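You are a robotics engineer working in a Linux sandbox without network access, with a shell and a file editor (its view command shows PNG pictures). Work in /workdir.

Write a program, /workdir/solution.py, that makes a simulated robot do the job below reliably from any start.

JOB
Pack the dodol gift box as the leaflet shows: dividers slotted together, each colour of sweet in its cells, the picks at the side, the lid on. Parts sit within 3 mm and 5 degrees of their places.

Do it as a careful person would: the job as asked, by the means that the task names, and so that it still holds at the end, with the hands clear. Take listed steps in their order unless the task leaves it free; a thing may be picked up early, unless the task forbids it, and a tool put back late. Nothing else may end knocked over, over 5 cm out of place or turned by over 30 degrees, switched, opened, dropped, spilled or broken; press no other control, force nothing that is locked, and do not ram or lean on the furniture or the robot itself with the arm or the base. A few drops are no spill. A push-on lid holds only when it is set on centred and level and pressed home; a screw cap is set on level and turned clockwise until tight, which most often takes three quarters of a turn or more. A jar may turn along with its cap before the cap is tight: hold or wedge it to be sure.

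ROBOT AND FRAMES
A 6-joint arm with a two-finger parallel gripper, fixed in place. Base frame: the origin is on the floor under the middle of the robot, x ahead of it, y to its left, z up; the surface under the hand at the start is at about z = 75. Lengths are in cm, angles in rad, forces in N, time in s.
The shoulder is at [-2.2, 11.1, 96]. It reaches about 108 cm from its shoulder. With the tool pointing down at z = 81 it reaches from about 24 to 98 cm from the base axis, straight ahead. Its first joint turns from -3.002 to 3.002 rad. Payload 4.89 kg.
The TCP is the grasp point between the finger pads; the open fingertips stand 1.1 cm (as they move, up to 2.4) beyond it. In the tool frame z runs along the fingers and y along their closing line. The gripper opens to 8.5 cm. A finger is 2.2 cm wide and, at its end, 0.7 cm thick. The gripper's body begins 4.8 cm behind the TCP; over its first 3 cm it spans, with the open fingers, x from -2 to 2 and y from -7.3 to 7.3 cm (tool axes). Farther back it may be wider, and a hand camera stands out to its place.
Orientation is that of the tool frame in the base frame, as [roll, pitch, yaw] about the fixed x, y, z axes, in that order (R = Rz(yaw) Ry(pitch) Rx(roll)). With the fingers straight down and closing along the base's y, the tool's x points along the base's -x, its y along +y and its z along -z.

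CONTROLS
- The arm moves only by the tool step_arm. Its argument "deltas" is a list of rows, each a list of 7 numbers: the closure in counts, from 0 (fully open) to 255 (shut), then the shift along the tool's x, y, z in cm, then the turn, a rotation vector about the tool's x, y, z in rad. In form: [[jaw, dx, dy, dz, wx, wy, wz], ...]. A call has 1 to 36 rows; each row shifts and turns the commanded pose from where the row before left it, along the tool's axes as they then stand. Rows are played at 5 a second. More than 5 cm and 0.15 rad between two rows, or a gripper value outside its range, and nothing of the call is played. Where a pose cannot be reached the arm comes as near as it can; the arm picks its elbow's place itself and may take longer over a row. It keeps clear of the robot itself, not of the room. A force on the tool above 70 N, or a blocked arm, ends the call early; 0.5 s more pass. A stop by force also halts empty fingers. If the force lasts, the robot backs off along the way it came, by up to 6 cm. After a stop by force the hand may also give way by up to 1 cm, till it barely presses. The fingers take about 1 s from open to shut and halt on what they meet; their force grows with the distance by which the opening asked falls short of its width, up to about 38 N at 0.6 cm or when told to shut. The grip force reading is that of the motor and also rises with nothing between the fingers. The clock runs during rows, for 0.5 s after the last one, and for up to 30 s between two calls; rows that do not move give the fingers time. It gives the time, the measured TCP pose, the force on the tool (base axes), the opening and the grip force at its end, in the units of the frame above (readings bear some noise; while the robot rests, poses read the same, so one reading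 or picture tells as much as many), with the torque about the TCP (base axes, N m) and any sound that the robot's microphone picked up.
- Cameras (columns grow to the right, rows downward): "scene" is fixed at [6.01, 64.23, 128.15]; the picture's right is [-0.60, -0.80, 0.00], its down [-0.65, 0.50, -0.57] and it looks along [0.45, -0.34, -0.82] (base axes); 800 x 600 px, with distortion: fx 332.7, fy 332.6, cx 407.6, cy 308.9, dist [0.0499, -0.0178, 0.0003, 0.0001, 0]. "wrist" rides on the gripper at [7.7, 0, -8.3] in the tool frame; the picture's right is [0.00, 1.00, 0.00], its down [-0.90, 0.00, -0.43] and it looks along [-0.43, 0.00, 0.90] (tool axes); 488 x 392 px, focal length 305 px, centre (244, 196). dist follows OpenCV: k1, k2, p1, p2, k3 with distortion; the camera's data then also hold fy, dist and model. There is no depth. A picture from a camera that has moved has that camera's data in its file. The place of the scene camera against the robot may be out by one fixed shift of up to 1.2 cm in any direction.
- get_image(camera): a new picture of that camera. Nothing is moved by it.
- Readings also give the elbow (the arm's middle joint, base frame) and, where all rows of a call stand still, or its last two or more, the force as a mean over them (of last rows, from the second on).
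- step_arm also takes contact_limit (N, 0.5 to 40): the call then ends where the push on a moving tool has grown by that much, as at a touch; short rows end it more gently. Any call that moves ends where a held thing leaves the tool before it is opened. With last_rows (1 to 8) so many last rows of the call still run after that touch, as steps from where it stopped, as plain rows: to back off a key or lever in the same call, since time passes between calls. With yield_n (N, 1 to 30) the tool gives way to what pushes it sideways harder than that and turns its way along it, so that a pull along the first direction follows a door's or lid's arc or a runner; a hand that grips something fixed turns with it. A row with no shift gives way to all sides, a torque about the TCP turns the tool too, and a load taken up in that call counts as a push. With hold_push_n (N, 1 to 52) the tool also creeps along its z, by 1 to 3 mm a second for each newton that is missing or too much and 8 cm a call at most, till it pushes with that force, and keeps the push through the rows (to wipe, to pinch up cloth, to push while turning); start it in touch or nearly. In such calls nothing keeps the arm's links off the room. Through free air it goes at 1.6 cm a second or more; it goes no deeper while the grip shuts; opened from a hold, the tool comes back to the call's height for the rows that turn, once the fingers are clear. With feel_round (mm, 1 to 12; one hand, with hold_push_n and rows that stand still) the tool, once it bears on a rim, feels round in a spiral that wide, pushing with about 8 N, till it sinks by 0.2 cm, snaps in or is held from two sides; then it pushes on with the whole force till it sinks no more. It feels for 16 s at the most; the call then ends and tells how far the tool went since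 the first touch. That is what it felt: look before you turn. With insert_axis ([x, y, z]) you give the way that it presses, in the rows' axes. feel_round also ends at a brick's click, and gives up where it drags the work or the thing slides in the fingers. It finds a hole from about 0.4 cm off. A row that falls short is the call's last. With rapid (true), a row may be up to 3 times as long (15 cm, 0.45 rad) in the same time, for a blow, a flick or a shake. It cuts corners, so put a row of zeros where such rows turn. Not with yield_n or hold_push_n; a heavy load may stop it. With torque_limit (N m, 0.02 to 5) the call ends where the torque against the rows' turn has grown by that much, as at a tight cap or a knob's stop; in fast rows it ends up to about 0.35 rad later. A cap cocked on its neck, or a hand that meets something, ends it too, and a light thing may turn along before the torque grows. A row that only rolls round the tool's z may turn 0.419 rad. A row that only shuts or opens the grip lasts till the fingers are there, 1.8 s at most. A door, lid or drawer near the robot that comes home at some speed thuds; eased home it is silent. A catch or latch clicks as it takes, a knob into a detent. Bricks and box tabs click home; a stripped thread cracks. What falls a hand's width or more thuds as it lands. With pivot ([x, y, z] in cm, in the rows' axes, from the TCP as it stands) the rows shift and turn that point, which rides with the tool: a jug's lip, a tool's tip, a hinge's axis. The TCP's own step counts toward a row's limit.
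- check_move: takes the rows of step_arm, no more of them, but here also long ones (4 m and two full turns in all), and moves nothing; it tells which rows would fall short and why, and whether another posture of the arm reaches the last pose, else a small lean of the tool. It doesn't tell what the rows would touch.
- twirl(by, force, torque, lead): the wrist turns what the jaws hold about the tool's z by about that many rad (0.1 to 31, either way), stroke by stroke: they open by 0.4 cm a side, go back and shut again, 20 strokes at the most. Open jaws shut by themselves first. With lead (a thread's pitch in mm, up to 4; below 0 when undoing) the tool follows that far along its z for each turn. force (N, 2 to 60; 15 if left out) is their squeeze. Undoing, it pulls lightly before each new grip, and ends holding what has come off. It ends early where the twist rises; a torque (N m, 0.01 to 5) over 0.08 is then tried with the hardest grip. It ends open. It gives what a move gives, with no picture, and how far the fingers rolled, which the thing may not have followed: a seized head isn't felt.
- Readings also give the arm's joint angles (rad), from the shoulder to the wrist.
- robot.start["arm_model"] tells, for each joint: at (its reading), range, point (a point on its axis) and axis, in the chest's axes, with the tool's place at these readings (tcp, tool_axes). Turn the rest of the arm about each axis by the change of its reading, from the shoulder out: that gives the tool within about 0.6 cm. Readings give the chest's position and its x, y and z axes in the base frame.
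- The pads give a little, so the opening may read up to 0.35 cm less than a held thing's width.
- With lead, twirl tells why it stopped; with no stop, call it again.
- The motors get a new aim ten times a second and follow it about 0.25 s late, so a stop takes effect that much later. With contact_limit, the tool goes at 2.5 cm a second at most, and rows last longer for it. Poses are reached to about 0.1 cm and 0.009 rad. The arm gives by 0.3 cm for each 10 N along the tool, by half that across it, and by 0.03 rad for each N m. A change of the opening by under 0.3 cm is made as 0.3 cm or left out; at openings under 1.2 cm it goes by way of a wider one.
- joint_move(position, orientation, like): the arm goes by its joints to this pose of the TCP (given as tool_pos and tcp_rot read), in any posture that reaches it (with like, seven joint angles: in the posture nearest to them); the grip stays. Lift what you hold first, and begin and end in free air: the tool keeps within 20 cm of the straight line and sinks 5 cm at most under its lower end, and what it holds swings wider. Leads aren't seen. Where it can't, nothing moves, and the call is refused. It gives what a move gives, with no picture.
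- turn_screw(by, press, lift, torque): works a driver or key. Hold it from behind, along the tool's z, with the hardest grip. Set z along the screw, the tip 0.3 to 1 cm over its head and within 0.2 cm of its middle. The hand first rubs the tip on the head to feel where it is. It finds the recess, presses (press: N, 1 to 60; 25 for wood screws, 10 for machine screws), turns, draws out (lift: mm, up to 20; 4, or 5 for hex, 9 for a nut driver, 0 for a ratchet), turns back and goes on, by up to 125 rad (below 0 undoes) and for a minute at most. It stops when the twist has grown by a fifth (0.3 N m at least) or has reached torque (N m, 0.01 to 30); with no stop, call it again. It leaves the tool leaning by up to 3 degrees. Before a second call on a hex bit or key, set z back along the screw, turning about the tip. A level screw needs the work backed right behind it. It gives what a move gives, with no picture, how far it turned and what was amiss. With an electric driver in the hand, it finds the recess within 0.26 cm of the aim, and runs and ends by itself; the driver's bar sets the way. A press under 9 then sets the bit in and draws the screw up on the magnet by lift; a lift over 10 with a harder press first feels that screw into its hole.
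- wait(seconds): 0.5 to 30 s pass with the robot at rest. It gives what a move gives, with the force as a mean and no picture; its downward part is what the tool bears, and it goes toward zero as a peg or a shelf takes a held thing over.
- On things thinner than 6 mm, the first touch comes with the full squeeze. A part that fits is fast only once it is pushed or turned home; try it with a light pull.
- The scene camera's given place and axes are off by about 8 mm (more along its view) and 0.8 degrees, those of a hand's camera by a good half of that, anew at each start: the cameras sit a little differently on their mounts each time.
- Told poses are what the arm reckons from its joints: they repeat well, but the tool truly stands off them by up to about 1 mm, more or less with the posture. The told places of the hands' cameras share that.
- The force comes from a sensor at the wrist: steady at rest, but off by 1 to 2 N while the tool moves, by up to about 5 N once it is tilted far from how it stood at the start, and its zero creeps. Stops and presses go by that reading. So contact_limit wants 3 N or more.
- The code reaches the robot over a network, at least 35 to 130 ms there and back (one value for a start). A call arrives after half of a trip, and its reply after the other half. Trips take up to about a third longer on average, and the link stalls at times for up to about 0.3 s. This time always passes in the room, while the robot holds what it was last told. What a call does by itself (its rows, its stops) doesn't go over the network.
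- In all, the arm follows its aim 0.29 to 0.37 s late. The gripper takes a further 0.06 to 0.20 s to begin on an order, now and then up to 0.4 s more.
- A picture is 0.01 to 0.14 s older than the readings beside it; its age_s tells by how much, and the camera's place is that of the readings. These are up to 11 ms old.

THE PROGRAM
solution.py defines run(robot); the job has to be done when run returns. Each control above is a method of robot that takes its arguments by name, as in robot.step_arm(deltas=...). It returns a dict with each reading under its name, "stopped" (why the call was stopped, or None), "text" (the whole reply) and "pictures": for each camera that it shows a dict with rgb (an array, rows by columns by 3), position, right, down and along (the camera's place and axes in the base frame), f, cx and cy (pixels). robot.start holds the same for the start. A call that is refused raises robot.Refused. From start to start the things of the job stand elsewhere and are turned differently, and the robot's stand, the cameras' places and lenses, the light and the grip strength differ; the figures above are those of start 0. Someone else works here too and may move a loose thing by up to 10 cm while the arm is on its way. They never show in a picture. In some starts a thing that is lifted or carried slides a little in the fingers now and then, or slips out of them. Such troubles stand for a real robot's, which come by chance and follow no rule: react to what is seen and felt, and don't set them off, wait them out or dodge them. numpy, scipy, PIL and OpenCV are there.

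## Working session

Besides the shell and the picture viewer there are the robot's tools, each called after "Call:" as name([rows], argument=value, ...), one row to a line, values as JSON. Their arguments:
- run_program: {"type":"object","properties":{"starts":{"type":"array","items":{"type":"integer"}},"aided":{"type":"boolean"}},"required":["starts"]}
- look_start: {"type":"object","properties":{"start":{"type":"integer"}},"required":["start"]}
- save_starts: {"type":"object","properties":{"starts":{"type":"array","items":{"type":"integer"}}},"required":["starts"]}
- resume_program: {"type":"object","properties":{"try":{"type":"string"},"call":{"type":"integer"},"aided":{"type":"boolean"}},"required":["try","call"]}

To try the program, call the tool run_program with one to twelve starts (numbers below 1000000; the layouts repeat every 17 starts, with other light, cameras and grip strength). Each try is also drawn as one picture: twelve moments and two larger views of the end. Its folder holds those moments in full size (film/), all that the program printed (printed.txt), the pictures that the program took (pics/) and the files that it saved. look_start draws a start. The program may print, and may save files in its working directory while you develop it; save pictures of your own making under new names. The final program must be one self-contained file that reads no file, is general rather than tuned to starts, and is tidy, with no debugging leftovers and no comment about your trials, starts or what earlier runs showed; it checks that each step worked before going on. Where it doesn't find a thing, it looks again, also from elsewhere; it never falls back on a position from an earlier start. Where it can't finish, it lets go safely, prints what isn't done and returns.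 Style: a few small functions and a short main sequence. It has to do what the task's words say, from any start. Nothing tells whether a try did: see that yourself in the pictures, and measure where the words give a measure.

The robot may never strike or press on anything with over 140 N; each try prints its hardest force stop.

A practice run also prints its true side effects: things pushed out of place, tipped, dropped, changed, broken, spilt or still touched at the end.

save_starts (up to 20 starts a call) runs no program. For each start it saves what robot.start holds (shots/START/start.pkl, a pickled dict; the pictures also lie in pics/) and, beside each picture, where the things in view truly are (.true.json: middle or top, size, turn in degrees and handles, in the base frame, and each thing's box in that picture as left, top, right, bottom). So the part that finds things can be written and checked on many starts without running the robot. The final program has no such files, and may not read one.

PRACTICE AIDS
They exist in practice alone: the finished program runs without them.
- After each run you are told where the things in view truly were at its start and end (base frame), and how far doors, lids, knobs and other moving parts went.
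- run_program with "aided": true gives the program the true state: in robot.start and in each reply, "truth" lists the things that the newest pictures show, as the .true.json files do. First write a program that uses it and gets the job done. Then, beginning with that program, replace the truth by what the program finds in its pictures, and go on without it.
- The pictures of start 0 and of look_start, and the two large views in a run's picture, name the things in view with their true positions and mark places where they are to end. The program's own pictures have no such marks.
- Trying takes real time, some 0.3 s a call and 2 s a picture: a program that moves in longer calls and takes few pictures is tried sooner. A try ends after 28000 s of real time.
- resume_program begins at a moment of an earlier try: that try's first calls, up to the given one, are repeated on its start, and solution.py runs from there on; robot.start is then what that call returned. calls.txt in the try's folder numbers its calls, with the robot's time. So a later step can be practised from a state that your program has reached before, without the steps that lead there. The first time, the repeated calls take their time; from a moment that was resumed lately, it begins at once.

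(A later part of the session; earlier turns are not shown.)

```bash
cd /workdir && ls && cat mk.sh && wc -l src/*.py dev/*.py
```

```text
dev
layouts.txt
log.txt
m0.png
m12.png
m6.png
mk.sh
pics
runs
shots
solution.py
src
src_v1
start0
v.png
v2.png
v3.png
#!/bin/sh
# ./mk.sh final | ./mk.sh [extra dev files...]
cd /workdir; if [ "$1" = final ]; then cat src/*.py > solution.py; else cat src/*.py dev/wrap.py "$@" > solution.py; fi; python3 -c "import solution" && wc -l solution.py
    78 src/a_geo.py
   283 src/b_vision.py
   101 src/c_things.py
    98 src/d_arm.py
    76 src/e_plan.py
   177 src/f_bench.py
   158 src/g_take.py
   124 src/h_put.py
    72 src/i_job.py
    49 dev/base.py
    17 dev/boxfit.py
    42 dev/cal1.py
    20 dev/db.py
     2 dev/fake.py
    25 dev/fit0.py
    15 dev/geo.py
    20 dev/lg.py
    32 dev/lib.py
    16 dev/m1.py
    11 dev/m2.py
    17 dev/mont.py
     1 dev/only4.py
    13 dev/rect.py
    16 dev/rounds.py
    17 dev/t.py
    12 dev/t1.py
    22 dev/t10.py
    11 dev/t11.py
     8 dev/t12.py
    14 dev/t13.py
     8 dev/t14.py
    21 dev/t15.py
    12 dev/t16.py
    11 dev/t17.py
    15 dev/t18.py
    24 dev/t19.py
    28 dev/t2.py
     9 dev/t20.py
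    12 dev/t3.py
    45 dev/t4.py
    17 dev/t5.py
    15 dev/t6.py
    22 dev/t7.py
     6 dev/t8.py
    13 dev/t9.py
    69 dev/wrap.py
    31 dev/x1.py
    20 dev/x10.py
    49 dev/x2.py
    31 dev/x3.py
    18 dev/x4.py
    61 dev/x5.py
    37 dev/x6.py
    18 dev/x7.py
    45 dev/x8.py
    24 dev/x9.py
  2208 total
```

```bash
cd /workdir && cat src/a_geo.py src/b_vision.py src/c_things.py
```

```text
"""Pack the dodol gift box: dividers, sweets by colour, bamboo picks, lid.

Everything is found with the wrist camera. A thing is first spotted by a flat template
and then measured by fitting the outline of a 3D model to the edges in the pictures.
Poses are 4 x 4 matrices in the base frame, in cm. A thing's origin is the middle of its foot.
The hand's frame is the tool's frame turned over: z up, the camera on the side of -x.
"""
from copy import copy
from dataclasses import dataclass
from itertools import product

import cv2
import numpy as np
from numpy.linalg import inv, norm
from scipy.spatial import ConvexHull, KDTree
from scipy.spatial.transform import Rotation

TABLE = 75.0
UP = np.array([0.0, 0.0, 1.0])


# ---------------------------------------------------------------- poses

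def pose(x=0.0, y=0.0, z=0.0, rx=0.0, ry=0.0, rz=0.0):
    """A shift and a rotation vector as a matrix."""
    m = np.eye(4)
    m[:3, :3], m[:3, 3] = Rotation.from_rotvec([rx, ry, rz]).as_matrix(), (x, y, z)
    return m


def twist(m):
    """The six numbers of a pose."""
    return np.r_[m[:3, 3], Rotation.from_matrix(m[:3, :3]).as_rotvec()]


def moved(m, points):
    return points @ m[:3, :3].T + m[:3, 3]


def about(height, **turn):
    """A turn about a point at some height."""
    return pose(z=height) @ pose(**turn) @ pose(z=-height)


def raised(m, height):
    return pose(z=height) @ m


def wrap(angle, period=2 * np.pi):
    return (angle + period / 2) % period - period / 2


def yaw_of(m):
    return np.arctan2(m[1, 0], m[0, 0])


def tilt_of(m):
    return np.arccos(np.clip(m[2, 2], -1, 1))


def apart(a, b):
    return norm(a[:2, 3] - b[:2, 3])


def bearing(m):
    """The direction in which a place lies from the robot."""
    return np.arctan2(m[1, 3], m[0, 3])


def swing(m):
    """How far a pose is turned from facing away from the robot."""
    return wrap(yaw_of(m) - bearing(m))


def facing_out(m):
    """A level pose on the table, at the place of another, that faces away from the robot."""
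    return pose(m[0, 3], m[1, 3], TABLE, rz=bearing(m))


# ---------------------------------------------------------------- pictures

HUES = {'red': 0.0, 'brown': 1.0, 'gold': 1.3, 'green': 2.15, 'purple': -0.9}


def shade(rgb, colour):
    """How strongly each pixel shows a hue, whatever the light; for 'white', how bright it is."""
    log = np.log(rgb + 8)
    if colour not in HUES:
        return log.mean(-1)
    chroma = (log[..., 0] - log[..., 1] + 1j * (log[..., 1] - log[..., 2])) * np.exp(-1j * HUES[colour])
    lit = np.clip(rgb[..., 1] / 50 - 0.5, 0, 1) if colour == 'gold' else 1     # deep shadows look golden too
    return np.maximum(chroma.real - abs(chroma.imag), 0) * lit


class Solid:
    """A convex piece of a model, with points along its edges."""

    def __init__(self, corners, colour=None, step=0.4):
        hull = ConvexHull(corners)
        self.colour, self.corners, self.planes, rows = colour, hull.points, hull.equations, []
        for i, j in ((i, j) for i, near in enumerate(hull.neighbors) for j in near if i < j):
            one, other = self.planes[i, :3], self.planes[j, :3]
            if one @ other < 0.999:
                a, b = hull.points[np.intersect1d(hull.simplices[i], hull.simplices[j])]
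                n = max(round(norm(b - a) / step), min(4, int(norm(b - a) / 0.07) * (step < 0.25)), 1)
                rows += [(a + (b - a) * (k + 0.5) / n, (b - a) / norm(b - a), one, other) for k in range(n)]
        self.points, self.tangents, self.one, self.other = np.array(rows).transpose(1, 0, 2)

    def outline(self, eye):
        """Which edge points lie on the outline as seen from the eye, leaving out edges seen end on."""
        sight = eye - self.points
        aslant = abs((sight * self.tangents).sum(1)) < 0.97 * norm(sight, axis=1)
        return aslant & ((sight * self.one).sum(1) * (sight * self.other).sum(1) < 0)

    def depth(self, eye, rays):
        """Where each ray enters the solid, in lengths of the ray; infinite where it misses."""
        slope = rays @ self.planes[:, :3].T + 1e-12
        t = -(self.planes @ [*eye, 1]) / slope
        enter, leave = np.where(slope < 0, t, 0), np.where(slope > 0, t, np.inf).min(1)
        open_top = (self.planes[enter.argmax(1), 2] > 0.99) & (self.colour == 'cup')
        return np.where((enter.max(1) < leave) & ~open_top, enter.max(1), np.inf)


class Ring(Solid):
    """A ring of a paper cup: its thin bright rim, or the crease round its foot."""

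    def __init__(self, radius, height, colour):
        self.colour = colour
        self.one = self.other = ring(1, 0, 48)
        self.points = self.corners = ring(radius, height, 48)
        self.tangents = np.cross(UP, self.one)

    def outline(self, eye):
        return np.full(len(self.points), self.colour == 'rim' or eye[2] < 0)

    def depth(self, eye, rays):
        return np.full(len(rays), np.inf)


def block(x, y, z, colour=None, step=0.4):
    return Solid(list(product(x, y, z)), colour, step)


def ring(radius, height, count):
    a = np.arange(count) * 2 * np.pi / count
    return np.c_[radius * np.cos(a), radius * np.sin(a), np.full(count, height)]


def fingertip(gap):
    """How far the fingertips stand beyond the TCP."""
    return np.interp(gap, [1.6, 2.6, 3.85, 4.85, 6.25, 8.5], [2.42, 2.39, 2.27, 2.15, 1.85, 1.1])


def finger_parts(gap):
    """The corners of each finger's pad, back and link, in the hand's frame."""
    y, z = gap / 2, -fingertip(gap)
    parts = ((1.2, ((y - 0.05, z - 0.05), (y + 0.75, z - 0.05), (y + 0.75, 5), (y - 0.05, 5))),
             (0.85, ((y, z + 0.5), (y + 1.5, z + 0.5), (y + 1.7, z + 4), (y, z + 4))),
             (0.85, ((y, z + 3.9), (y + 3.1, z + 4.1), (6.6 + y / 4, 6), (1, 6))))
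    return [np.array([(sx * x, sy * a, b) for sx in (1, -1) for a, b in side]) for sy in (1, -1) for x, side in parts]


def told_pose(picture):
    u, _, vt = np.linalg.svd(np.c_[picture['right'], picture['down'], picture['along']])
    m = pose(*picture['position'])
    m[:3, :3] = u @ vt
    return m


class Camera:
    """The wrist camera: where the hand is from it as told, its colour balance and how it truly sits on its mount."""

    def __init__(self, to_hand):
        self.to_hand, self.gain, self.mount = to_hand, np.ones(3), np.eye(4)


class View:
    """One picture with the poses of the camera and of the hand."""

    def __init__(self, picture, gap, camera):
        self.raw, self.camera = picture['rgb'].astype(np.float32), camera
        self.f, self.centre = picture['f'], np.array([picture['cx'], picture['cy']])
        self.told = told_pose(picture)
        self.hand = self.told @ camera.to_hand
        self.mask = np.pad(np.ones(np.array(self.raw.shape[:2]) - 4, np.uint8), 2)
        self.hide(moved(self.hand, corners) for corners in finger_parts(gap))

    def hide(self, bodies):
        self.mask = self.mask.copy()
        for corners in bodies:
            cv2.fillConvexPoly(self.mask, cv2.convexHull(np.int32(self.pixels(corners))), 0)

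    def without(self, things):
        """This view without the pixels of some things, given as kinds and poses."""
        view = copy(self)
        view.hide(moved(at, solid.corners) for kind, at in things for solid in kind.model)
        return view

    def eye(self, mount=None):
        return self.told @ (self.camera.mount if mount is None else mount)

    def pixels(self, points, mount=None):
        p = moved(inv(self.eye(mount)), points)
        return self.centre + self.f * p[..., :2] / np.maximum(p[..., 2:], 0.1)

    def rays(self, uv):
        return np.c_[(uv - self.centre) / self.f, np.ones(len(uv))] @ self.eye()[:3, :3].T

    def clear(self, uv):
        """Which pixels lie in the picture and are not hidden."""
        grid = np.float32(uv).reshape(-1, uv.shape[-2], 2)
        return cv2.remap(self.mask, grid, None, cv2.INTER_NEAREST).reshape(uv.shape[:-1]) > 0

    def colours(self, uv):
        return self.camera.gain * cv2.remap(self.raw, uv.astype(np.float32), None, cv2.INTER_LINEAR,
                                            borderMode=cv2.BORDER_REPLICATE)


def white_balance(views):
    """Gains that make the brightest things (mats, paper, the box's floor) grey."""
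    rgb = np.vstack([view.raw.reshape(-1, 3)[::7] for view in views])
    white = np.median(rgb[rgb.min(1) > np.percentile(rgb.min(1), 90)], 0)
    return 190 / white


# ---------------------------------------------------------------- measuring by outlines

def outline(model, at, view):
    """The visible outline of a model: its points, their pixels, outward normals and colours."""
    eye, found = moved(inv(at), view.eye()[:3, 3]), []
    for solid in model:
        on = solid.outline(eye)
        if not on.any():
            continue
        points = solid.points[on]
        uv, ahead, outward = (view.pixels(moved(at, points + 0.01 * d))
                              for d in (0, solid.tangents[on], (solid.one + solid.other)[on]))
        normal = (ahead - uv)[:, ::-1] * (1, -1)
        normal *= (np.sign(((outward - uv) * normal).sum(1)) / (norm(normal, axis=1) + 1e-9))[:, None]
        keep = view.clear(uv + 2 * normal) & view.clear(uv - 2 * normal)
        rays = view.rays(np.vstack([uv + 0.2 * normal, uv + 2.5 * normal])) @ at[:3, :3]
        far = norm(points - eye, axis=1) / norm(rays, axis=1).reshape(2, -1)
        for other in model:
            if other is not solid:
                depth = other.depth(eye, rays).reshape(2, -1)
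                keep &= (np.isinf(depth) if other.colour == solid.colour else depth > far - 0.3).all(0)
        found.append((points[keep], uv[keep], normal[keep], np.full(keep.sum(), solid.colour, object)))
    return [np.concatenate(column) for column in zip(*found)]


def clearness(rgb, colour):
    """How much each place of some colour profiles looks like the edge of a part (1 is plain to see)."""
    if colour in ('cup', 'crease'):
        return norm(np.log((rgb[:, 1:-7] + 8) / (rgb[:, 7:-1] + 8)), axis=2) / (0.6 if colour == 'cup' else 0.3)
    f = shade(rgb, colour)
    if colour == 'rim':
        return (f[:, 4:-4] - np.maximum(f[:, :-8], f[:, 8:])) / 0.15
    return (f[:, 1:-7] - f[:, 7:-1]) / (0.3 if colour in HUES else 0.15)


def find_edges(view, uv, normal, colour, reach):
    """How far along each normal the picture shows the edge (px), and how clearly (0 to 1)."""
    s = np.arange(-reach - 2, reach + 2.1, 0.5)
    line, side = uv[:, None] + s[:, None] * normal[:, None], normal[:, None, ::-1] * (1, -1)
    rgb = np.mean([view.colours(line + k * side) for k in (-1.2, 0, 1.2)], 0)
    clear = np.zeros((len(uv), len(s) - 8))
    for name in set(colour):
        clear[colour == name] = clearness(rgb[colour == name], name)
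    best, rows = (clear * (1 - 0.4 * (s[4:-4] / reach) ** 2)).argmax(1), np.arange(len(uv))
    near = rgb[rows[:, None], best[:, None] + np.arange(9)]
    slope = np.maximum(np.einsum('nkc,nc->nk', np.diff(near, axis=1), near[:, 8] - near[:, 0]), 0) ** 2
    fine = slope @ np.arange(-1.75, 2, 0.5) / (slope.sum(1) + 1e-6)
    return s[best + 4] + fine * (colour != 'rim'), np.clip(clear[rows, best], 0, 1)


def share(confirmed, normals):
    """How much of an outline is confirmed; short edges count nearly as much as long ones."""
    sector = np.int32(np.round(np.arctan2(*normals.T) * 4 / np.pi)) % 8
    weight = 1 / (np.bincount(sector)[sector] + 5)
    return confirmed @ weight / max(weight.sum(), 1.5)


def fit(model, at, views, freedom, reaches=(8, 4, 2, 2), mount_freedom=(0,) * 6):
    """Move a model until its outline lies on the edges in the views.

    freedom: how far the pose may be off along and about the thing's axes (0 holds it).
    Returns the pose and the share of the outline that the pictures confirm.
    """
    spread, camera = np.r_[freedom, mount_freedom], views[0].camera
    free, x, first, mount = np.flatnonzero(spread), np.zeros(12), at, camera.mount
    for reach in reaches:
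        seen = []
        for view in views:
            points, uv, normal, colour = outline(model, at, view)
            if len(uv):
                offset, weight = find_edges(view, uv, normal, colour, reach)
                seen.append((view, points, uv + offset[:, None] * normal, normal, weight))
        if not seen:
            return at, 0.0

        def misfit(x):
            thing, sitting = first @ pose(*x[:6]), mount @ pose(*x[6:])
            return np.concatenate([((view.pixels(moved(thing, points), sitting) - uv) * normal).sum(1)
                                   for view, points, uv, normal, _ in seen])

        weight, error = np.concatenate([s[4] for s in seen]), misfit(x)
        slopes = np.array([misfit(x + 1e-4 * np.eye(12)[k]) - error for k in free]).T / 1e-4
        step = np.zeros(len(free))
        for scale in np.geomspace(reach, 0.2 * reach, 6):
            trust = weight ** 2 / (1 + ((error + slopes @ step) / scale) ** 2) ** 2
            step = -np.linalg.solve(slopes.T * trust @ slopes + np.diag(spread[free] ** -2.0),
                                    slopes.T * trust @ error + x[free] / spread[free] ** 2)
        x[free] += step
        at, camera.mount = first @ pose(*x[:6]), mount @ pose(*x[6:])
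    return at, share(weight * np.exp(-(error + slopes @ step) ** 2 / 2), np.vstack([s[3] for s in seen]))


def refit(model, at, views, freedom):
    """Fit a thing that has most likely stayed where it was, but may have moved."""
    return max((fit(model, at, views, freedom, reaches) for reaches in ((6, 3, 2, 2), (32, 24, 12, 6, 3, 2))),
               key=lambda f: f[1])


# ---------------------------------------------------------------- spotting by templates

NEAR = 10       # the radius of a close search


def top_view(views, points, colours):
    """How some colours show at level points, as the views agree on it, and which points are seen."""
    pixels = [view.pixels(points) for view in views]
    seen = np.array([view.clear(uv) for view, uv in zip(views, pixels)])
    rgb = np.array([view.colours(uv) for view, uv in zip(views, pixels)])
    known = seen.sum(0) > len(views) // 2
    maps = [(shade(rgb, colour) * seen).sum(0) / np.maximum(seen.sum(0), 1) for colour in colours]
    return [np.float32(np.where(known, m, np.median(m[known]) if known.any() else 0)) for m in maps], known


def spot(views, kind, middle, count, anyhow=False):
    """The likeliest rough poses of a kind of thing round a place, best first: far round as it usually lies, or near by anyhow."""
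    radius, lifts, marks, least = (NEAR, np.arange(-1.5, 4, 0.75), kind.marks[:1], 0.3) if anyhow else (36, [0], kind.marks, 0.6)
    span, k = (np.arange(-round(4 * r), round(4 * r) + 1) / 4 for r in (radius + kind.reach, kind.reach))
    x, y = np.meshgrid(middle[0] + span, middle[1] + span)
    best, best_yaw, best_z = np.zeros((3, *x.shape))
    for z in kind.level + np.array(lifts):
        maps, known = top_view(views, np.dstack([x, y, np.full_like(x, z + kind.plane)]), [m[0] for m in marks])
        for yaw in np.arange(0, np.pi, 0.8 / kind.reach if kind.reach > 4 else np.pi):
            along, across = np.cos(yaw) * k + np.sin(yaw) * k[:, None], np.cos(yaw) * k[:, None] - np.sin(yaw) * k
            score = 100.0 * (known & (np.hypot(x - middle[0], y - middle[1]) < radius))
            for picture, (_, (a, b), *bands, contrast) in zip(maps, marks):
                d = np.maximum(abs(along) - a, abs(across) - b)
                on, off = ((d > low) & (d < high) for low, high in bands)
                score = np.minimum(score, cv2.filter2D(picture, -1, (on / on.sum() - off / off.sum()) / contrast))
            best_yaw[score > best], best_z[score > best], best = yaw, z, np.maximum(best, score)
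    found = []
    while len(found) < count and best.max() > least:
        i = np.unravel_index(best.argmax(), best.shape)
        found.append(pose(x[i], y[i], best_z[i], rz=best_yaw[i]))
        along, across, _ = moved(inv(found[-1]), np.dstack([x, y, 0 * x])).transpose(2, 0, 1)
        best[(abs(along) < kind.reach) & (abs(across) < 2.5)] = 0
    return found

# ---------------------------------------------------------------- the things

@dataclass(eq=False)
class Kind:
    """A kind of thing: its shape, and how it is spotted and measured."""
    name: str
    model: list
    half: tuple         # its half length and half width
    reach: float        # the radius of its template
    level: float        # the usual height of its foot
    plane: float        # the height of its marks over its foot
    marks: list         # (colour, half sizes, band of distances that shows it, band that doesn't, contrast)
    freedom: tuple      # how far a rough pose may be off
    guesses: list       # how it may stand to a rough pose
    tumbles: list = ()  # how it may lie after a fall
    sure: float = 0.55  # the share of its outline that has to be confirmed
    body: list = None   # its whole shape, where the model is only a part

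    def distance(self, at, point):
        """How far a point lies beside such a thing."""
        return norm(np.maximum(abs(moved(inv(at), point)[:2]) - self.half, 0))

    def points(self, at):
        """Points along the edges of such a thing."""
        return moved(at, np.vstack([solid.points for solid in self.body or self.model]))


def frame(x, y, width, z):
    """Four red bars round a rectangle of half sizes x and y."""
    return [bar for s in (1, -1) for bar in (block((s * x, s * (x - width)), (-y, y), z, 'red'),
                                             block((-x, x), (s * y, s * (y - width)), z, 'red'))]


def leaning(height, *rings):
    """Turns that lean a thing all round; a ring gives the angle and the number of directions."""
    return [about(height, rx=rx, ry=ry) for angle, count in rings for rx, ry, _ in ring(angle, 0, count)]


def sweet_kind(colour):
    pyramid = np.vstack([ring(1.42, 0.86, 3), ring(-0.81, 0.86, 3), ring(0.86, 1.9, 3), ring(0, 2.86, 1)])
    cup = np.vstack([ring(1.65, 0, 24), ring(1.885, 1.63, 24)])
    model = [Solid(pyramid, colour, 0.2), Ring(1.9, 1.63, 'rim'), Ring(1.62, 0, 'crease'), Solid(cup, 'cup', 0.3)]
    guesses = [m @ pose(rz=k * np.pi / 6) for m in leaning(1.5, (0, 1), (0.4, 6)) for k in range(4)]
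    tumbles = [m @ pose(rz=k * np.pi / 3) for m in leaning(1.2, (0.9, 7), (1.45, 9)) for k in range(2)]
    return Kind(colour + ' sweet', model, (1.9, 1.9), 3, TABLE + 0.6, 1.5, [(colour, (0, 0), (-1, 0.9), (1.9, 2.6), 0.35)],
                (0.4, 0.4, 0.4, 0.15, 0.15, 0.3), guesses, tumbles + leaning(1.2, (2, 8), (2.5, 8), (np.pi, 1)), 0.47)


def divider_kind(slots, bar):
    teeth = [block(x, (-0.15, 0.15), slots, 'gold', 0.2) for x in ((-8.35, -3.06), (-2.64, 2.64), (3.06, 8.35))]
    tumbles = [about(1.2, ry=pitch) @ about(1.1, rx=k * np.pi / 4) for pitch in (-0.2, 0, 0.2) for k in range(8)]
    return Kind('divider', [block((-8.35, 8.35), (-0.15, 0.15), bar, 'gold', 0.2), *teeth], (8.35, 0.15), 9.5, TABLE + 0.8, 1.6,
                [('gold', (8.2, 0.15), (-1, 0), (1.4, 2.0), 0.3)], (0.8, 0.5, 0.4, 0.1, 0.03, 0.05),
                [pose(x) for x in (-1.5, 0, 1.5)], tumbles, 0.58)


BOX = Kind('box', [*frame(9.95, 8.7, 0.25, (0, 4)), block((7.2, 7.45), (-8.45, 8.45), (0.4, 2.4), 'red'),
                   block((-9.7, 9.7), (-8.45, 8.45), (0, 0.4), 'floor')], (9.95, 8.7), 13, TABLE, 4,
           [('red', (9.95, 8.7), (-0.4, 0.05), (-7, -4.5), 0.4)], (1, 1, 0, 0, 0, 0.1), [np.eye(4), pose(rz=np.pi)])
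LID = Kind('lid', [*frame(10.34, 9.09, 1.45, (1.79, 1.95)), *frame(10.34, 9.09, 0.25, (0, 1.95)),
                   block((-10.34, 10.34), (-0.6, 0.6), (1.95, 2.03), 'gold')], (10.34, 9.09), 13, TABLE + 0.8, 2,
           [('red', (10.35, 9.1), (-1.3, -0.2), (-4, -2.5), 0.5), ('gold', (9.5, 0.3), (-1, 0), (2, 3), 0.4)],
           (0.6, 0.6, 0.5, 0.05, 0.05, 0.05), [np.eye(4)], [pose(rz=np.pi / 2), *leaning(2, (0.15, 6))])
PACKET = Kind('packet of picks', [block((-6.5, 6.5), (-0.8, 0.8), (1.59, 1.6), 'white', 0.2)], (6.5, 0.8), 8, TABLE + 0.4, 1.6,
              [('white', (6.5, 0.8), (-0.35, -0.05), (0.2, 0.7), 0.15), ('white', (3.8, 0.3), (0.2, 0.45), (-1, 0), 0.1)],
              (0.5, 0.5, 0.5, 0.03, 0.06, 0.05), [pose(x, y) for x in (-2, 0, 2) for y in (-1.1, 0, 1.1)],
              [about(1.6, rx=rx, ry=ry) for rx in (-0.5, 0, 0.5) for ry in (-0.25, 0, 0.25)], 0.65,
              [block((-6.5, 6.5), (-0.8, 0.8), (0, 1.6))])
SLOTS_UP, SLOTS_DOWN = divider_kind((1, 2), (0, 1)), divider_kind((0, 1), (1, 2))
SWEETS = {colour: sweet_kind(colour) for colour in ('brown', 'green', 'purple')}


def measure(kind, rough, views, reach=8):
    """The best fit from a rough pose, and the share of the outline that confirms it."""
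    tries = [fit(kind.model, rough @ guess, views, kind.freedom, (reach, reach / 2, 3)) for guess in kind.guesses]
    return fit(kind.model, max(tries, key=lambda t: t[1])[0], views, kind.freedom, (3, 2, 2))


def measure_anyhow(kind, rough, views):
    """The same for a thing that may lie in any way; in doubt it is taken to stand."""
    tries = [fit(kind.model, rough @ guess, views, kind.freedom, (14, 8, 4)) for guess in (*kind.guesses, *kind.tumbles)]
    starts = [at for at, _ in sorted(tries, key=lambda t: -t[1])[:4]]
    if kind.name == 'divider':
        starts.append(starts[0] @ about(1, rx=np.pi))
    tries = [fit(kind.model, at, views, kind.freedom, (6, 3, 2, 2)) for at in starts]
    return max(tries, key=lambda t: t[1] + 0.06 * (abs(t[0][2, 2]) > 0.9))


def by_label(at, views):
    """The packet's pose with its printed face as the top, whichever face lies up."""
    def print_on(face):
        line = moved(face, np.linspace((-3.5, 0, 1.6), (3.5, 0, 1.6), 70))
        view = max(views, key=lambda v: moved(inv(face), v.eye()[:3, 3])[2])
        if moved(inv(face), view.eye()[:3, 3])[2] < 5:
            return 0.06 + 0.01 * face[2, 2]     # a face that can't be seen
        bright = shade(view.colours(view.pixels(line)[None]), 'white')[0]
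        return np.median(abs(bright[3:] - bright[:-3]))

    return max((at @ about(0.8, rx=k * np.pi / 2) for k in range(4)), key=print_on)
```

```bash
cd /workdir && cat src/d_arm.py src/e_plan.py src/f_bench.py
```

```text
# ---------------------------------------------------------------- the arm

FLIP = pose(ry=np.pi)       # from the hand's frame to the tool's, and back
OPEN = 8.5


class Mishap(Exception):
    """A step went wrong and has to be begun again."""


def path(start, goal, step, turn=0.045):
    """Hand poses up to a goal. While the hand turns it draws in, clear of the leaflet."""
    first, last = (np.r_[m[:3, 3], twist(pose(rz=-yaw_of(m)) @ m)[3:], bearing(m) + swing(m)] for m in (start, goal))
    way = last - first
    count = int(max(norm(way[:3]) / step, norm(way[3:]) / turn)) + 1
    bow = max(abs(way[6]) - 0.6, 0) * np.interp(max(first[0], last[0]), (50, 65), (0, 5))
    for t in np.arange(1, count + 1) / count:
        x, y, z, *lean, yaw = first + t * way
        yield pose(x - bow * np.sin(np.pi * t), y, z, rz=yaw) @ pose(0, 0, 0, *lean)


class Arm:
    """Moves the hand to poses in the base frame and takes pictures."""

    def __init__(self, robot):
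        self.robot, self.opening = robot, OPEN
        self.read(robot.start)
        self.camera = Camera(inv(told_pose(robot.start['pictures']['wrist'])) @ self.hand)

    def read(self, reply):
        tool = pose(*reply['tool_pos'])
        tool[:3, :3] = Rotation.from_euler('xyz', reply['tcp_rot']).as_matrix()
        self.hand, self.gap = tool @ FLIP, reply['finger_gap']
        self.holding = reply['grasp_force'] > 3 and self.gap > self.opening + 0.12

    def rows(self, poses):
        tools = [m @ FLIP for m in (self.hand, *poses)]
        return [[round(30 * (OPEN - self.opening)), *twist(inv(a) @ b).tolist()] for a, b in zip(tools, tools[1:])]

    def play(self, poses, **options):
        """Go through the poses; tells whether nothing stopped the hand."""
        poses = list(poses)
        for k in range(0, len(poses), 36):
            try:
                reply = self.robot.step_arm(deltas=self.rows(poses[k:k + 36]), **options)
            except self.robot.Refused:
                return False
            self.read(reply)
            if reply['stopped']:
                return False
        return True

    def reaches(self, goal):
        rows = self.rows(path(self.hand, goal, 8, 0.2))
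        return len(rows) <= 36 and 'every row is in reach' in self.robot.check_move(deltas=rows)['text']

    def first_in_reach(self, poses):
        for m in poses:
            if self.reaches(m):
                return m
        raise Mishap('it is out of reach')

    def go(self, goal):
        """Move through free air, gently if something is held."""
        if not self.play([*path(self.hand, goal, *((0.9, 0.045) if self.holding else (3, 0.09))), goal, goal]):
            raise Mishap('a move was stopped')

    def feel(self, goal, force=4.0):
        """Go slowly and stop at a touch; returns how far short of the goal the hand is."""
        self.play(path(self.hand, goal, 0.3, 0.025), contact_limit=force)
        return norm(goal[:3, 3] - self.hand[:3, 3])

    def settle(self, goal, off):
        """Come to a pose exactly. The joints stick in tiny moves, so it is neared from all sides in turn."""
        for k in range(8):
            aside = goal @ pose(0.25 * np.cos(2.4 * k), 0.25 * np.sin(2.4 * k), 0.1, rz=0.02 * (-1) ** k)
            if not self.play([*path(self.hand, aside, 0.9), aside, goal, goal]):
                raise Mishap('a move was stopped')
            if off(self.hand) < 1:
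                break

    def grip(self, opening):
        if opening != self.opening:
            self.opening = opening
            self.play([self.hand])

    def let_go(self, opening):
        """Open the fingers and draw them back."""
        self.grip(opening)
        self.play(path(self.hand, raised(self.hand @ pose(z=3), 0.01), 1))
        self.play(path(self.hand, raised(self.hand, 5), 3))

    def look(self):
        view = View(self.robot.get_image(camera='wrist')['pictures']['wrist'], self.gap, self.camera)
        self.hand = view.hand
        return view


# ---------------------------------------------------------------- the leaflet

@dataclass
class Pinch:
    """A way to take a thing that can't be taken as usual."""
    frames: list        # places on it where the fingers can close along y and come in along -z
    width: float        # its width between the fingers
    half: float         # half the height of what they touch
    ranges: tuple       # of pitch, roll, shift along x and y, depth and opening
    cost: float = 0.0


@dataclass
class Hold:
    """How a kind of thing is held and set in."""
    openings: tuple     # to approach, to hold and to let go
    width: float        # its width between the fingers
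    tips: float         # the height of the fingertips over its foot
    back: float         # the hand is so far off its middle, to show its near end to the camera
    turns: int          # the number of turns in which it looks the same
    slide: tuple        # how far it may have slid in the fingers
    play: tuple         # how exactly it is lined up, along and across it
    drop: float         # it is let go so far over its seat
    pinches: tuple = ()


@dataclass(eq=False)
class Step:
    kind: Kind
    hold: Hold
    place: np.ndarray               # in the frame of the box, whose x points to the side channel
    fingers: np.ndarray = None      # how the fingers stand to it, if not square

    def grips(self):
        """The hand's two poses in the thing's frame."""
        hold, stand = self.hold, np.eye(4) if self.fingers is None else self.fingers
        return [stand @ pose(rz=turn) @ pose(-hold.back, 0, hold.tips + fingertip(hold.width)) for turn in (0, np.pi)]

    def alike(self, at):
        """The poses in which the thing looks the same."""
        return [at @ pose(rz=2 * np.pi * k / self.hold.turns) for k in range(self.hold.turns)]


def along_bar(reach, height, quarters):
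    """Places along a bar, from some of its four sides, with the hand either way round."""
    return [pose(x, 0, height, rx=k * np.pi / 2) @ pose(rz=turn)
            for x in range(-reach, reach + 1) for k in quarters for turn in (0, np.pi)]


FACES = Pinch(along_bar(6, 1, (0, 2)), 0.3, 1, ((-0.3, 0.3), (-0.75, 0.75), (0, 0), (0, 0), (0.6, 1.2), (1.3, 3.8)))
EDGES = Pinch(along_bar(6, 1, (1, 3)), 2, 0.15, ((-0.2, 0.2), (0, 0), (0, 0), (-0.3, 0.3), (0.4, 0.8), (2.4, 3.4)), 2)
SIDES = Pinch(along_bar(4, 0.8, range(4)), 1.6, 0.8, ((-0.3, 0.3), (-0.4, 0.4), (0, 0), (-0.3, 0.3), (0.3, 1), (2, 3.2)))
CUP = Pinch([pose(z=0.8, rz=k * np.pi / 24) for k in range(48)], 3.6, 0.8,
            ((-np.pi, np.pi), (-0.3, 0.3), (-0.6, 0.6), (-0.5, 0.5), (0.2, 1.2), (3.9, 5.2)))

BY_FACES = Hold((2, 0, 1.3), 0.3, 0.85, 0.8, 2, (0.3, 0.05, 0, 0, 0, 0.005), (0.05, 0.04), 0, (FACES, EDGES))
BY_CUP = Hold((4.7, 3.3, 3.95), 3.8, 0.85, 0, 3, (0.3, 0.1, 0.3, 0.05, 0.15, 0.1), (0.06, 0.07), 1.3, (CUP,))
BY_SIDES = Hold((3.5, 1.25, 2.15), 1.6, 1.0, 0, 2, (0.3, 0.1, 0.1, 0, 0.02, 0.01), (0.08, 0.08), 2.75, (SIDES,))
BY_TAB = Hold((2.8, 0, 2.8), 0.6, 2.6, 1.2, 2, (0.3, 0.1, 0.2, 0.01, 0.02, 0.01), (0.06, 0.07), 0)
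GRID, PITCH, FLOOR, RIM = -1.25, 5.715, 0.4, 4.0
CELLS = {'brown': ((-1, 1), (0, 0), (1, -1)), 'green': ((0, 1), (1, 0), (-1, -1)), 'purple': ((1, 1), (-1, 0), (0, -1))}


def sweet_step(colour, i, j):
    """The fingers stand where the cell has no high wall; in a corner they stand aslant."""
    fingers = pose(rz=np.pi / 2) if i >= 0 else pose(rz=-j * np.pi / 4) @ pose(0.45 * abs(j))
    return Step(SWEETS[colour], BY_CUP, pose(GRID + i * PITCH, j * PITCH, FLOOR), fingers)


STEPS = [*(Step(SLOTS_UP, BY_FACES, pose(GRID, s * PITCH / 2, FLOOR)) for s in (1, -1)),
         *(Step(SLOTS_DOWN, BY_FACES, pose(GRID + s * PITCH / 2, 0, FLOOR, rz=np.pi / 2)) for s in (1, -1)),
         *(sweet_step(colour, i, j) for colour, cells in CELLS.items() for i, j in cells),
         Step(PACKET, BY_SIDES, pose(8.575, 0, FLOOR, rz=np.pi / 2)),
         Step(LID, BY_TAB, pose(0, 0, 2.35))]


# ---------------------------------------------------------------- finding things

LOOKOUTS = ((34, 52, 0), (34, 18, 0), (34, -16, 0), (60, -16, 0.15), (60, 18, 0.15), (58, 50, 0.2))
COUNTS = {LID: 1, SLOTS_UP: 5, PACKET: 3, **{kind: 4 for kind in SWEETS.values()}}     # places worth keeping
LEANS = (0, 0.15, 0.3, 0.45, 0.6)


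@dataclass(eq=False)
class Sighting:
    kind: Kind
    at: np.ndarray
    sure: float = 0.0
    fresh: bool = False     # the thing has just left the fingers here


def distinct(kind, fits, least):
    """The fits that are sure enough and aren't another one over again; the surest first."""
    kept = []
    for at, sure in sorted(fits, key=lambda f: -f[1]):
        if sure > least and all(KDTree(kind.points(other.at)).query(kind.points(at))[0].mean() > 0.9 for other in kept):
            kept.append(Sighting(kind, at, sure))
    return kept


def sightings(kind, views, count):
    """Where things of a kind seem to be, each from a single view."""
    fits = [measure(kind, rough, [view], 5) for view in views
            for rough in spot([view], kind, view.eye()[:2, 3] + 18 * view.hand[:2, 0], count)]
    return distinct(kind, fits, 0.15)[:count]


def box_in(views):
    """The box, which is not to be mistaken for its lid."""
    lids = [lid.at for lid in sightings(LID, views, 1) if lid.sure > 0.7]
    for box in sightings(BOX, views, 3):
        if box.sure > 0.25 and all(apart(box.at, lid) > 9 for lid in lids):
            return box.at
    raise Mishap('the box is not to be seen')


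class Bench:
    """What is known of the table."""

    def __init__(self, arm):
        self.arm, self.box, self.loose, self.packed = arm, None, [], []
        self.held = None                    # the pose of the thing in the hand
        self.bumps = np.zeros((0, 3))       # where the fingertips have met something
        self.random = np.random.default_rng()
        self.surveys = 0

    def survey(self, kinds):
        """Look the whole table over, each time from other places."""
        arm, views = self.arm, []
        arm.grip(OPEN)
        shift, turn = ((0, 0), (6, 0.3), (3, -0.3))[self.surveys % 3]
        self.surveys += 1
        for x, y, lean in LOOKOUTS:
            arm.go(pose(x + shift, y, TABLE + 37, rz=turn) @ pose(ry=-lean))
            views.append(arm.look())
        if self.box is None:
            arm.camera.gain = white_balance(views)
            self.calibrate(box_in(views))
        views = [view.without(self.contents()) for view in views]
        for kind in kinds:
            self.loose = [e for e in self.loose if e.kind.name != kind.name]
            self.loose += sightings(kind, views, COUNTS.get(kind, COUNTS[SLOTS_UP]))

    def calibrate(self, rough):
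        """Learn how the camera sits on the hand, from four views of the box."""
        arm, views = self.arm, []
        for yaw, height, ahead in ((0, 19, 0), (-1.4, 17, 1), (1.4, 17, 1), (0.5, 24, 3)):
            arm.go(pose(*rough[:2, 3], TABLE + height, rz=yaw) @ pose(ahead))
            views.append(arm.look())
        box, _ = measure(BOX, rough, views[:1], 30)
        box, sure = fit(BOX.model, box, views, (2, 2, 0, 0, 0, 0.1), (25, 20, 12, 8, 4, 2, 2), (0.6,) * 3 + (0.015,) * 3)
        if sure < 0.6:
            arm.camera.mount = np.eye(4)
            raise Mishap('the box could not be measured')
        self.box = box

    def track_box(self, views):
        """Measure the box anew, since it is light and gets nudged; tells whether it is still about there."""
        box, sure = refit(BOX.model, self.box, views, (0.5, 0.5, 0, 0, 0, 0.03))
        if sure > 0.35:
            self.box = box
        return sure > 0.35

    def find_box(self):
        """Look from high up where the box has been moved to."""
        arm = self.arm
        arm.go(raised(arm.hand, 10))
        arm.go(raised(facing_out(self.box), 30) @ pose(-6))
        box = box_in([arm.look()])
        self.box = min((box, box @ pose(rz=np.pi)), key=lambda m: abs(wrap(yaw_of(m) - yaw_of(self.box))))

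    def contents(self, but=None):
        return [(step.kind, self.box @ step.place) for step in self.packed if step is not but]

    def obstacles(self):
        """Points on the edges of everything that is known."""
        things = [(BOX, self.box), *self.contents(), *((e.kind, e.at) for e in self.loose if e.sure > e.kind.sure)]
        return np.vstack([self.bumps, *(kind.points(at) for kind, at in things)])

    def in_box(self, at):
        return BOX.distance(self.box, at[:3, 3]) < 0.5

    def expect(self, kind, at):
        """Note where a thing has left the fingers."""
        self.held = None
        self.loose.append(Sighting(kind, at, fresh=True))

    def look_round(self, place, height):
        """Three views of a place; they also bring its neighbours up to date."""
        arm, views = self.arm, []
        arm.grip(OPEN)
        for turn in np.array([0.8, 0, -0.8]) * (1 if swing(arm.hand) > 0 else -1):
            arm.go(arm.first_in_reach(facing_out(place) @ pose(ry=-lean) @ pose(rz=turn) @ pose(-2, 0, height) for lean in LEANS))
            views.append(arm.look())
        for e in self.loose:
            if apart(e.at, place) < NEAR and e.sure > e.kind.sure:
                at, e.sure = refit(e.kind.model, e.at, views, e.kind.freedom)
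                e.at = at if e.sure > e.kind.sure else e.at
        return views

    def examine(self, lead, kind):
        """Search closely round a sighting; gives the things of its kind that are there, however they lie."""
        views = self.look_round(lead.at, 10.5 + 0.8 * kind.reach)
        if kind is not LID:
            if apart(lead.at, self.box) < 16 and not self.track_box(views) and self.in_box(lead.at):
                self.find_box()
            views = [view.without(self.contents()) for view in views]
        fits = [measure_anyhow(kind, rough, views) for rough in spot(views, kind, lead.at[:2, 3], 2 + 2 * (kind is not LID), True)]
        found = distinct(kind, [fit(kind.model, lead.at, views, kind.freedom, (8, 4, 2, 2)), *fits], kind.sure)
        self.loose = [e for e in self.loose if e.kind.name != kind.name or apart(e.at, lead.at) > NEAR - 2
                      and all(apart(e.at, f.at) > 2 for f in found)] + found
        return found, views

    def find(self, kind):
        """The thing of a kind to go on with: one in the box or just let go, else the nearest; gives its pose and the views."""
        for again in (False, True):
            leads = [e for e in self.loose if e.kind.name == kind.name]
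            for lead in sorted(leads, key=lambda e: (not e.fresh, e.sure < kind.sure, e.kind is not kind, e.at[0, 3])):
                found, views = self.examine(lead, kind) if lead in self.loose else ([], None)
                if kind.name == 'divider' and not again:    # those that stand the other way up are for other steps
                    found = [e for e in found if tilt_of(e.at) < 2.6 or self.in_box(e.at)]
                if found:
                    thing = min(found, key=lambda e: (not self.in_box(e.at), apart(e.at, lead.at)))
                    self.loose.remove(thing)
                    return by_label(thing.at, views) if kind is PACKET else thing.at, views
            if not again:
                self.survey([kind])
                self.loose.append(Sighting(kind, self.box))
        raise Mishap(f'no {kind.name} was found')

    def error(self, step, at):
        """How far a thing is off its place, with 3 mm or 5 degrees counting as 1."""
        middle = pose(z=1)
        off = min((twist(inv(self.box @ step.place @ middle) @ m @ middle) for m in step.alike(at)), key=lambda t: norm(t[3:]))
        if step.kind is LID:    # it hides the box, but can't be down on it without being centred
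            off[:2] /= 4
        return max(norm(off[:2]) / 0.3, abs(off[2]) / 0.4, abs(off[5]) / 0.087, norm(off[3:5]) / 0.12)

    def audit(self):
        """See that nothing in the box has been disturbed; what has is to be done again."""
        views = self.look_round(self.box, 18)
        if not self.track_box(views):
            self.find_box()
            views = self.look_round(self.box, 18)
            self.track_box(views)
        for step in self.packed[:]:
            own = [view.without(self.contents(step)) for view in views]
            at, sure = fit(step.kind.model, self.box @ step.place, own, step.kind.freedom, (6, 3, 2, 2))
            if sure < 0.35 or self.error(step, at) > 0.9:
                self.packed.remove(step)
                self.expect(step.kind, self.box @ step.place)
```

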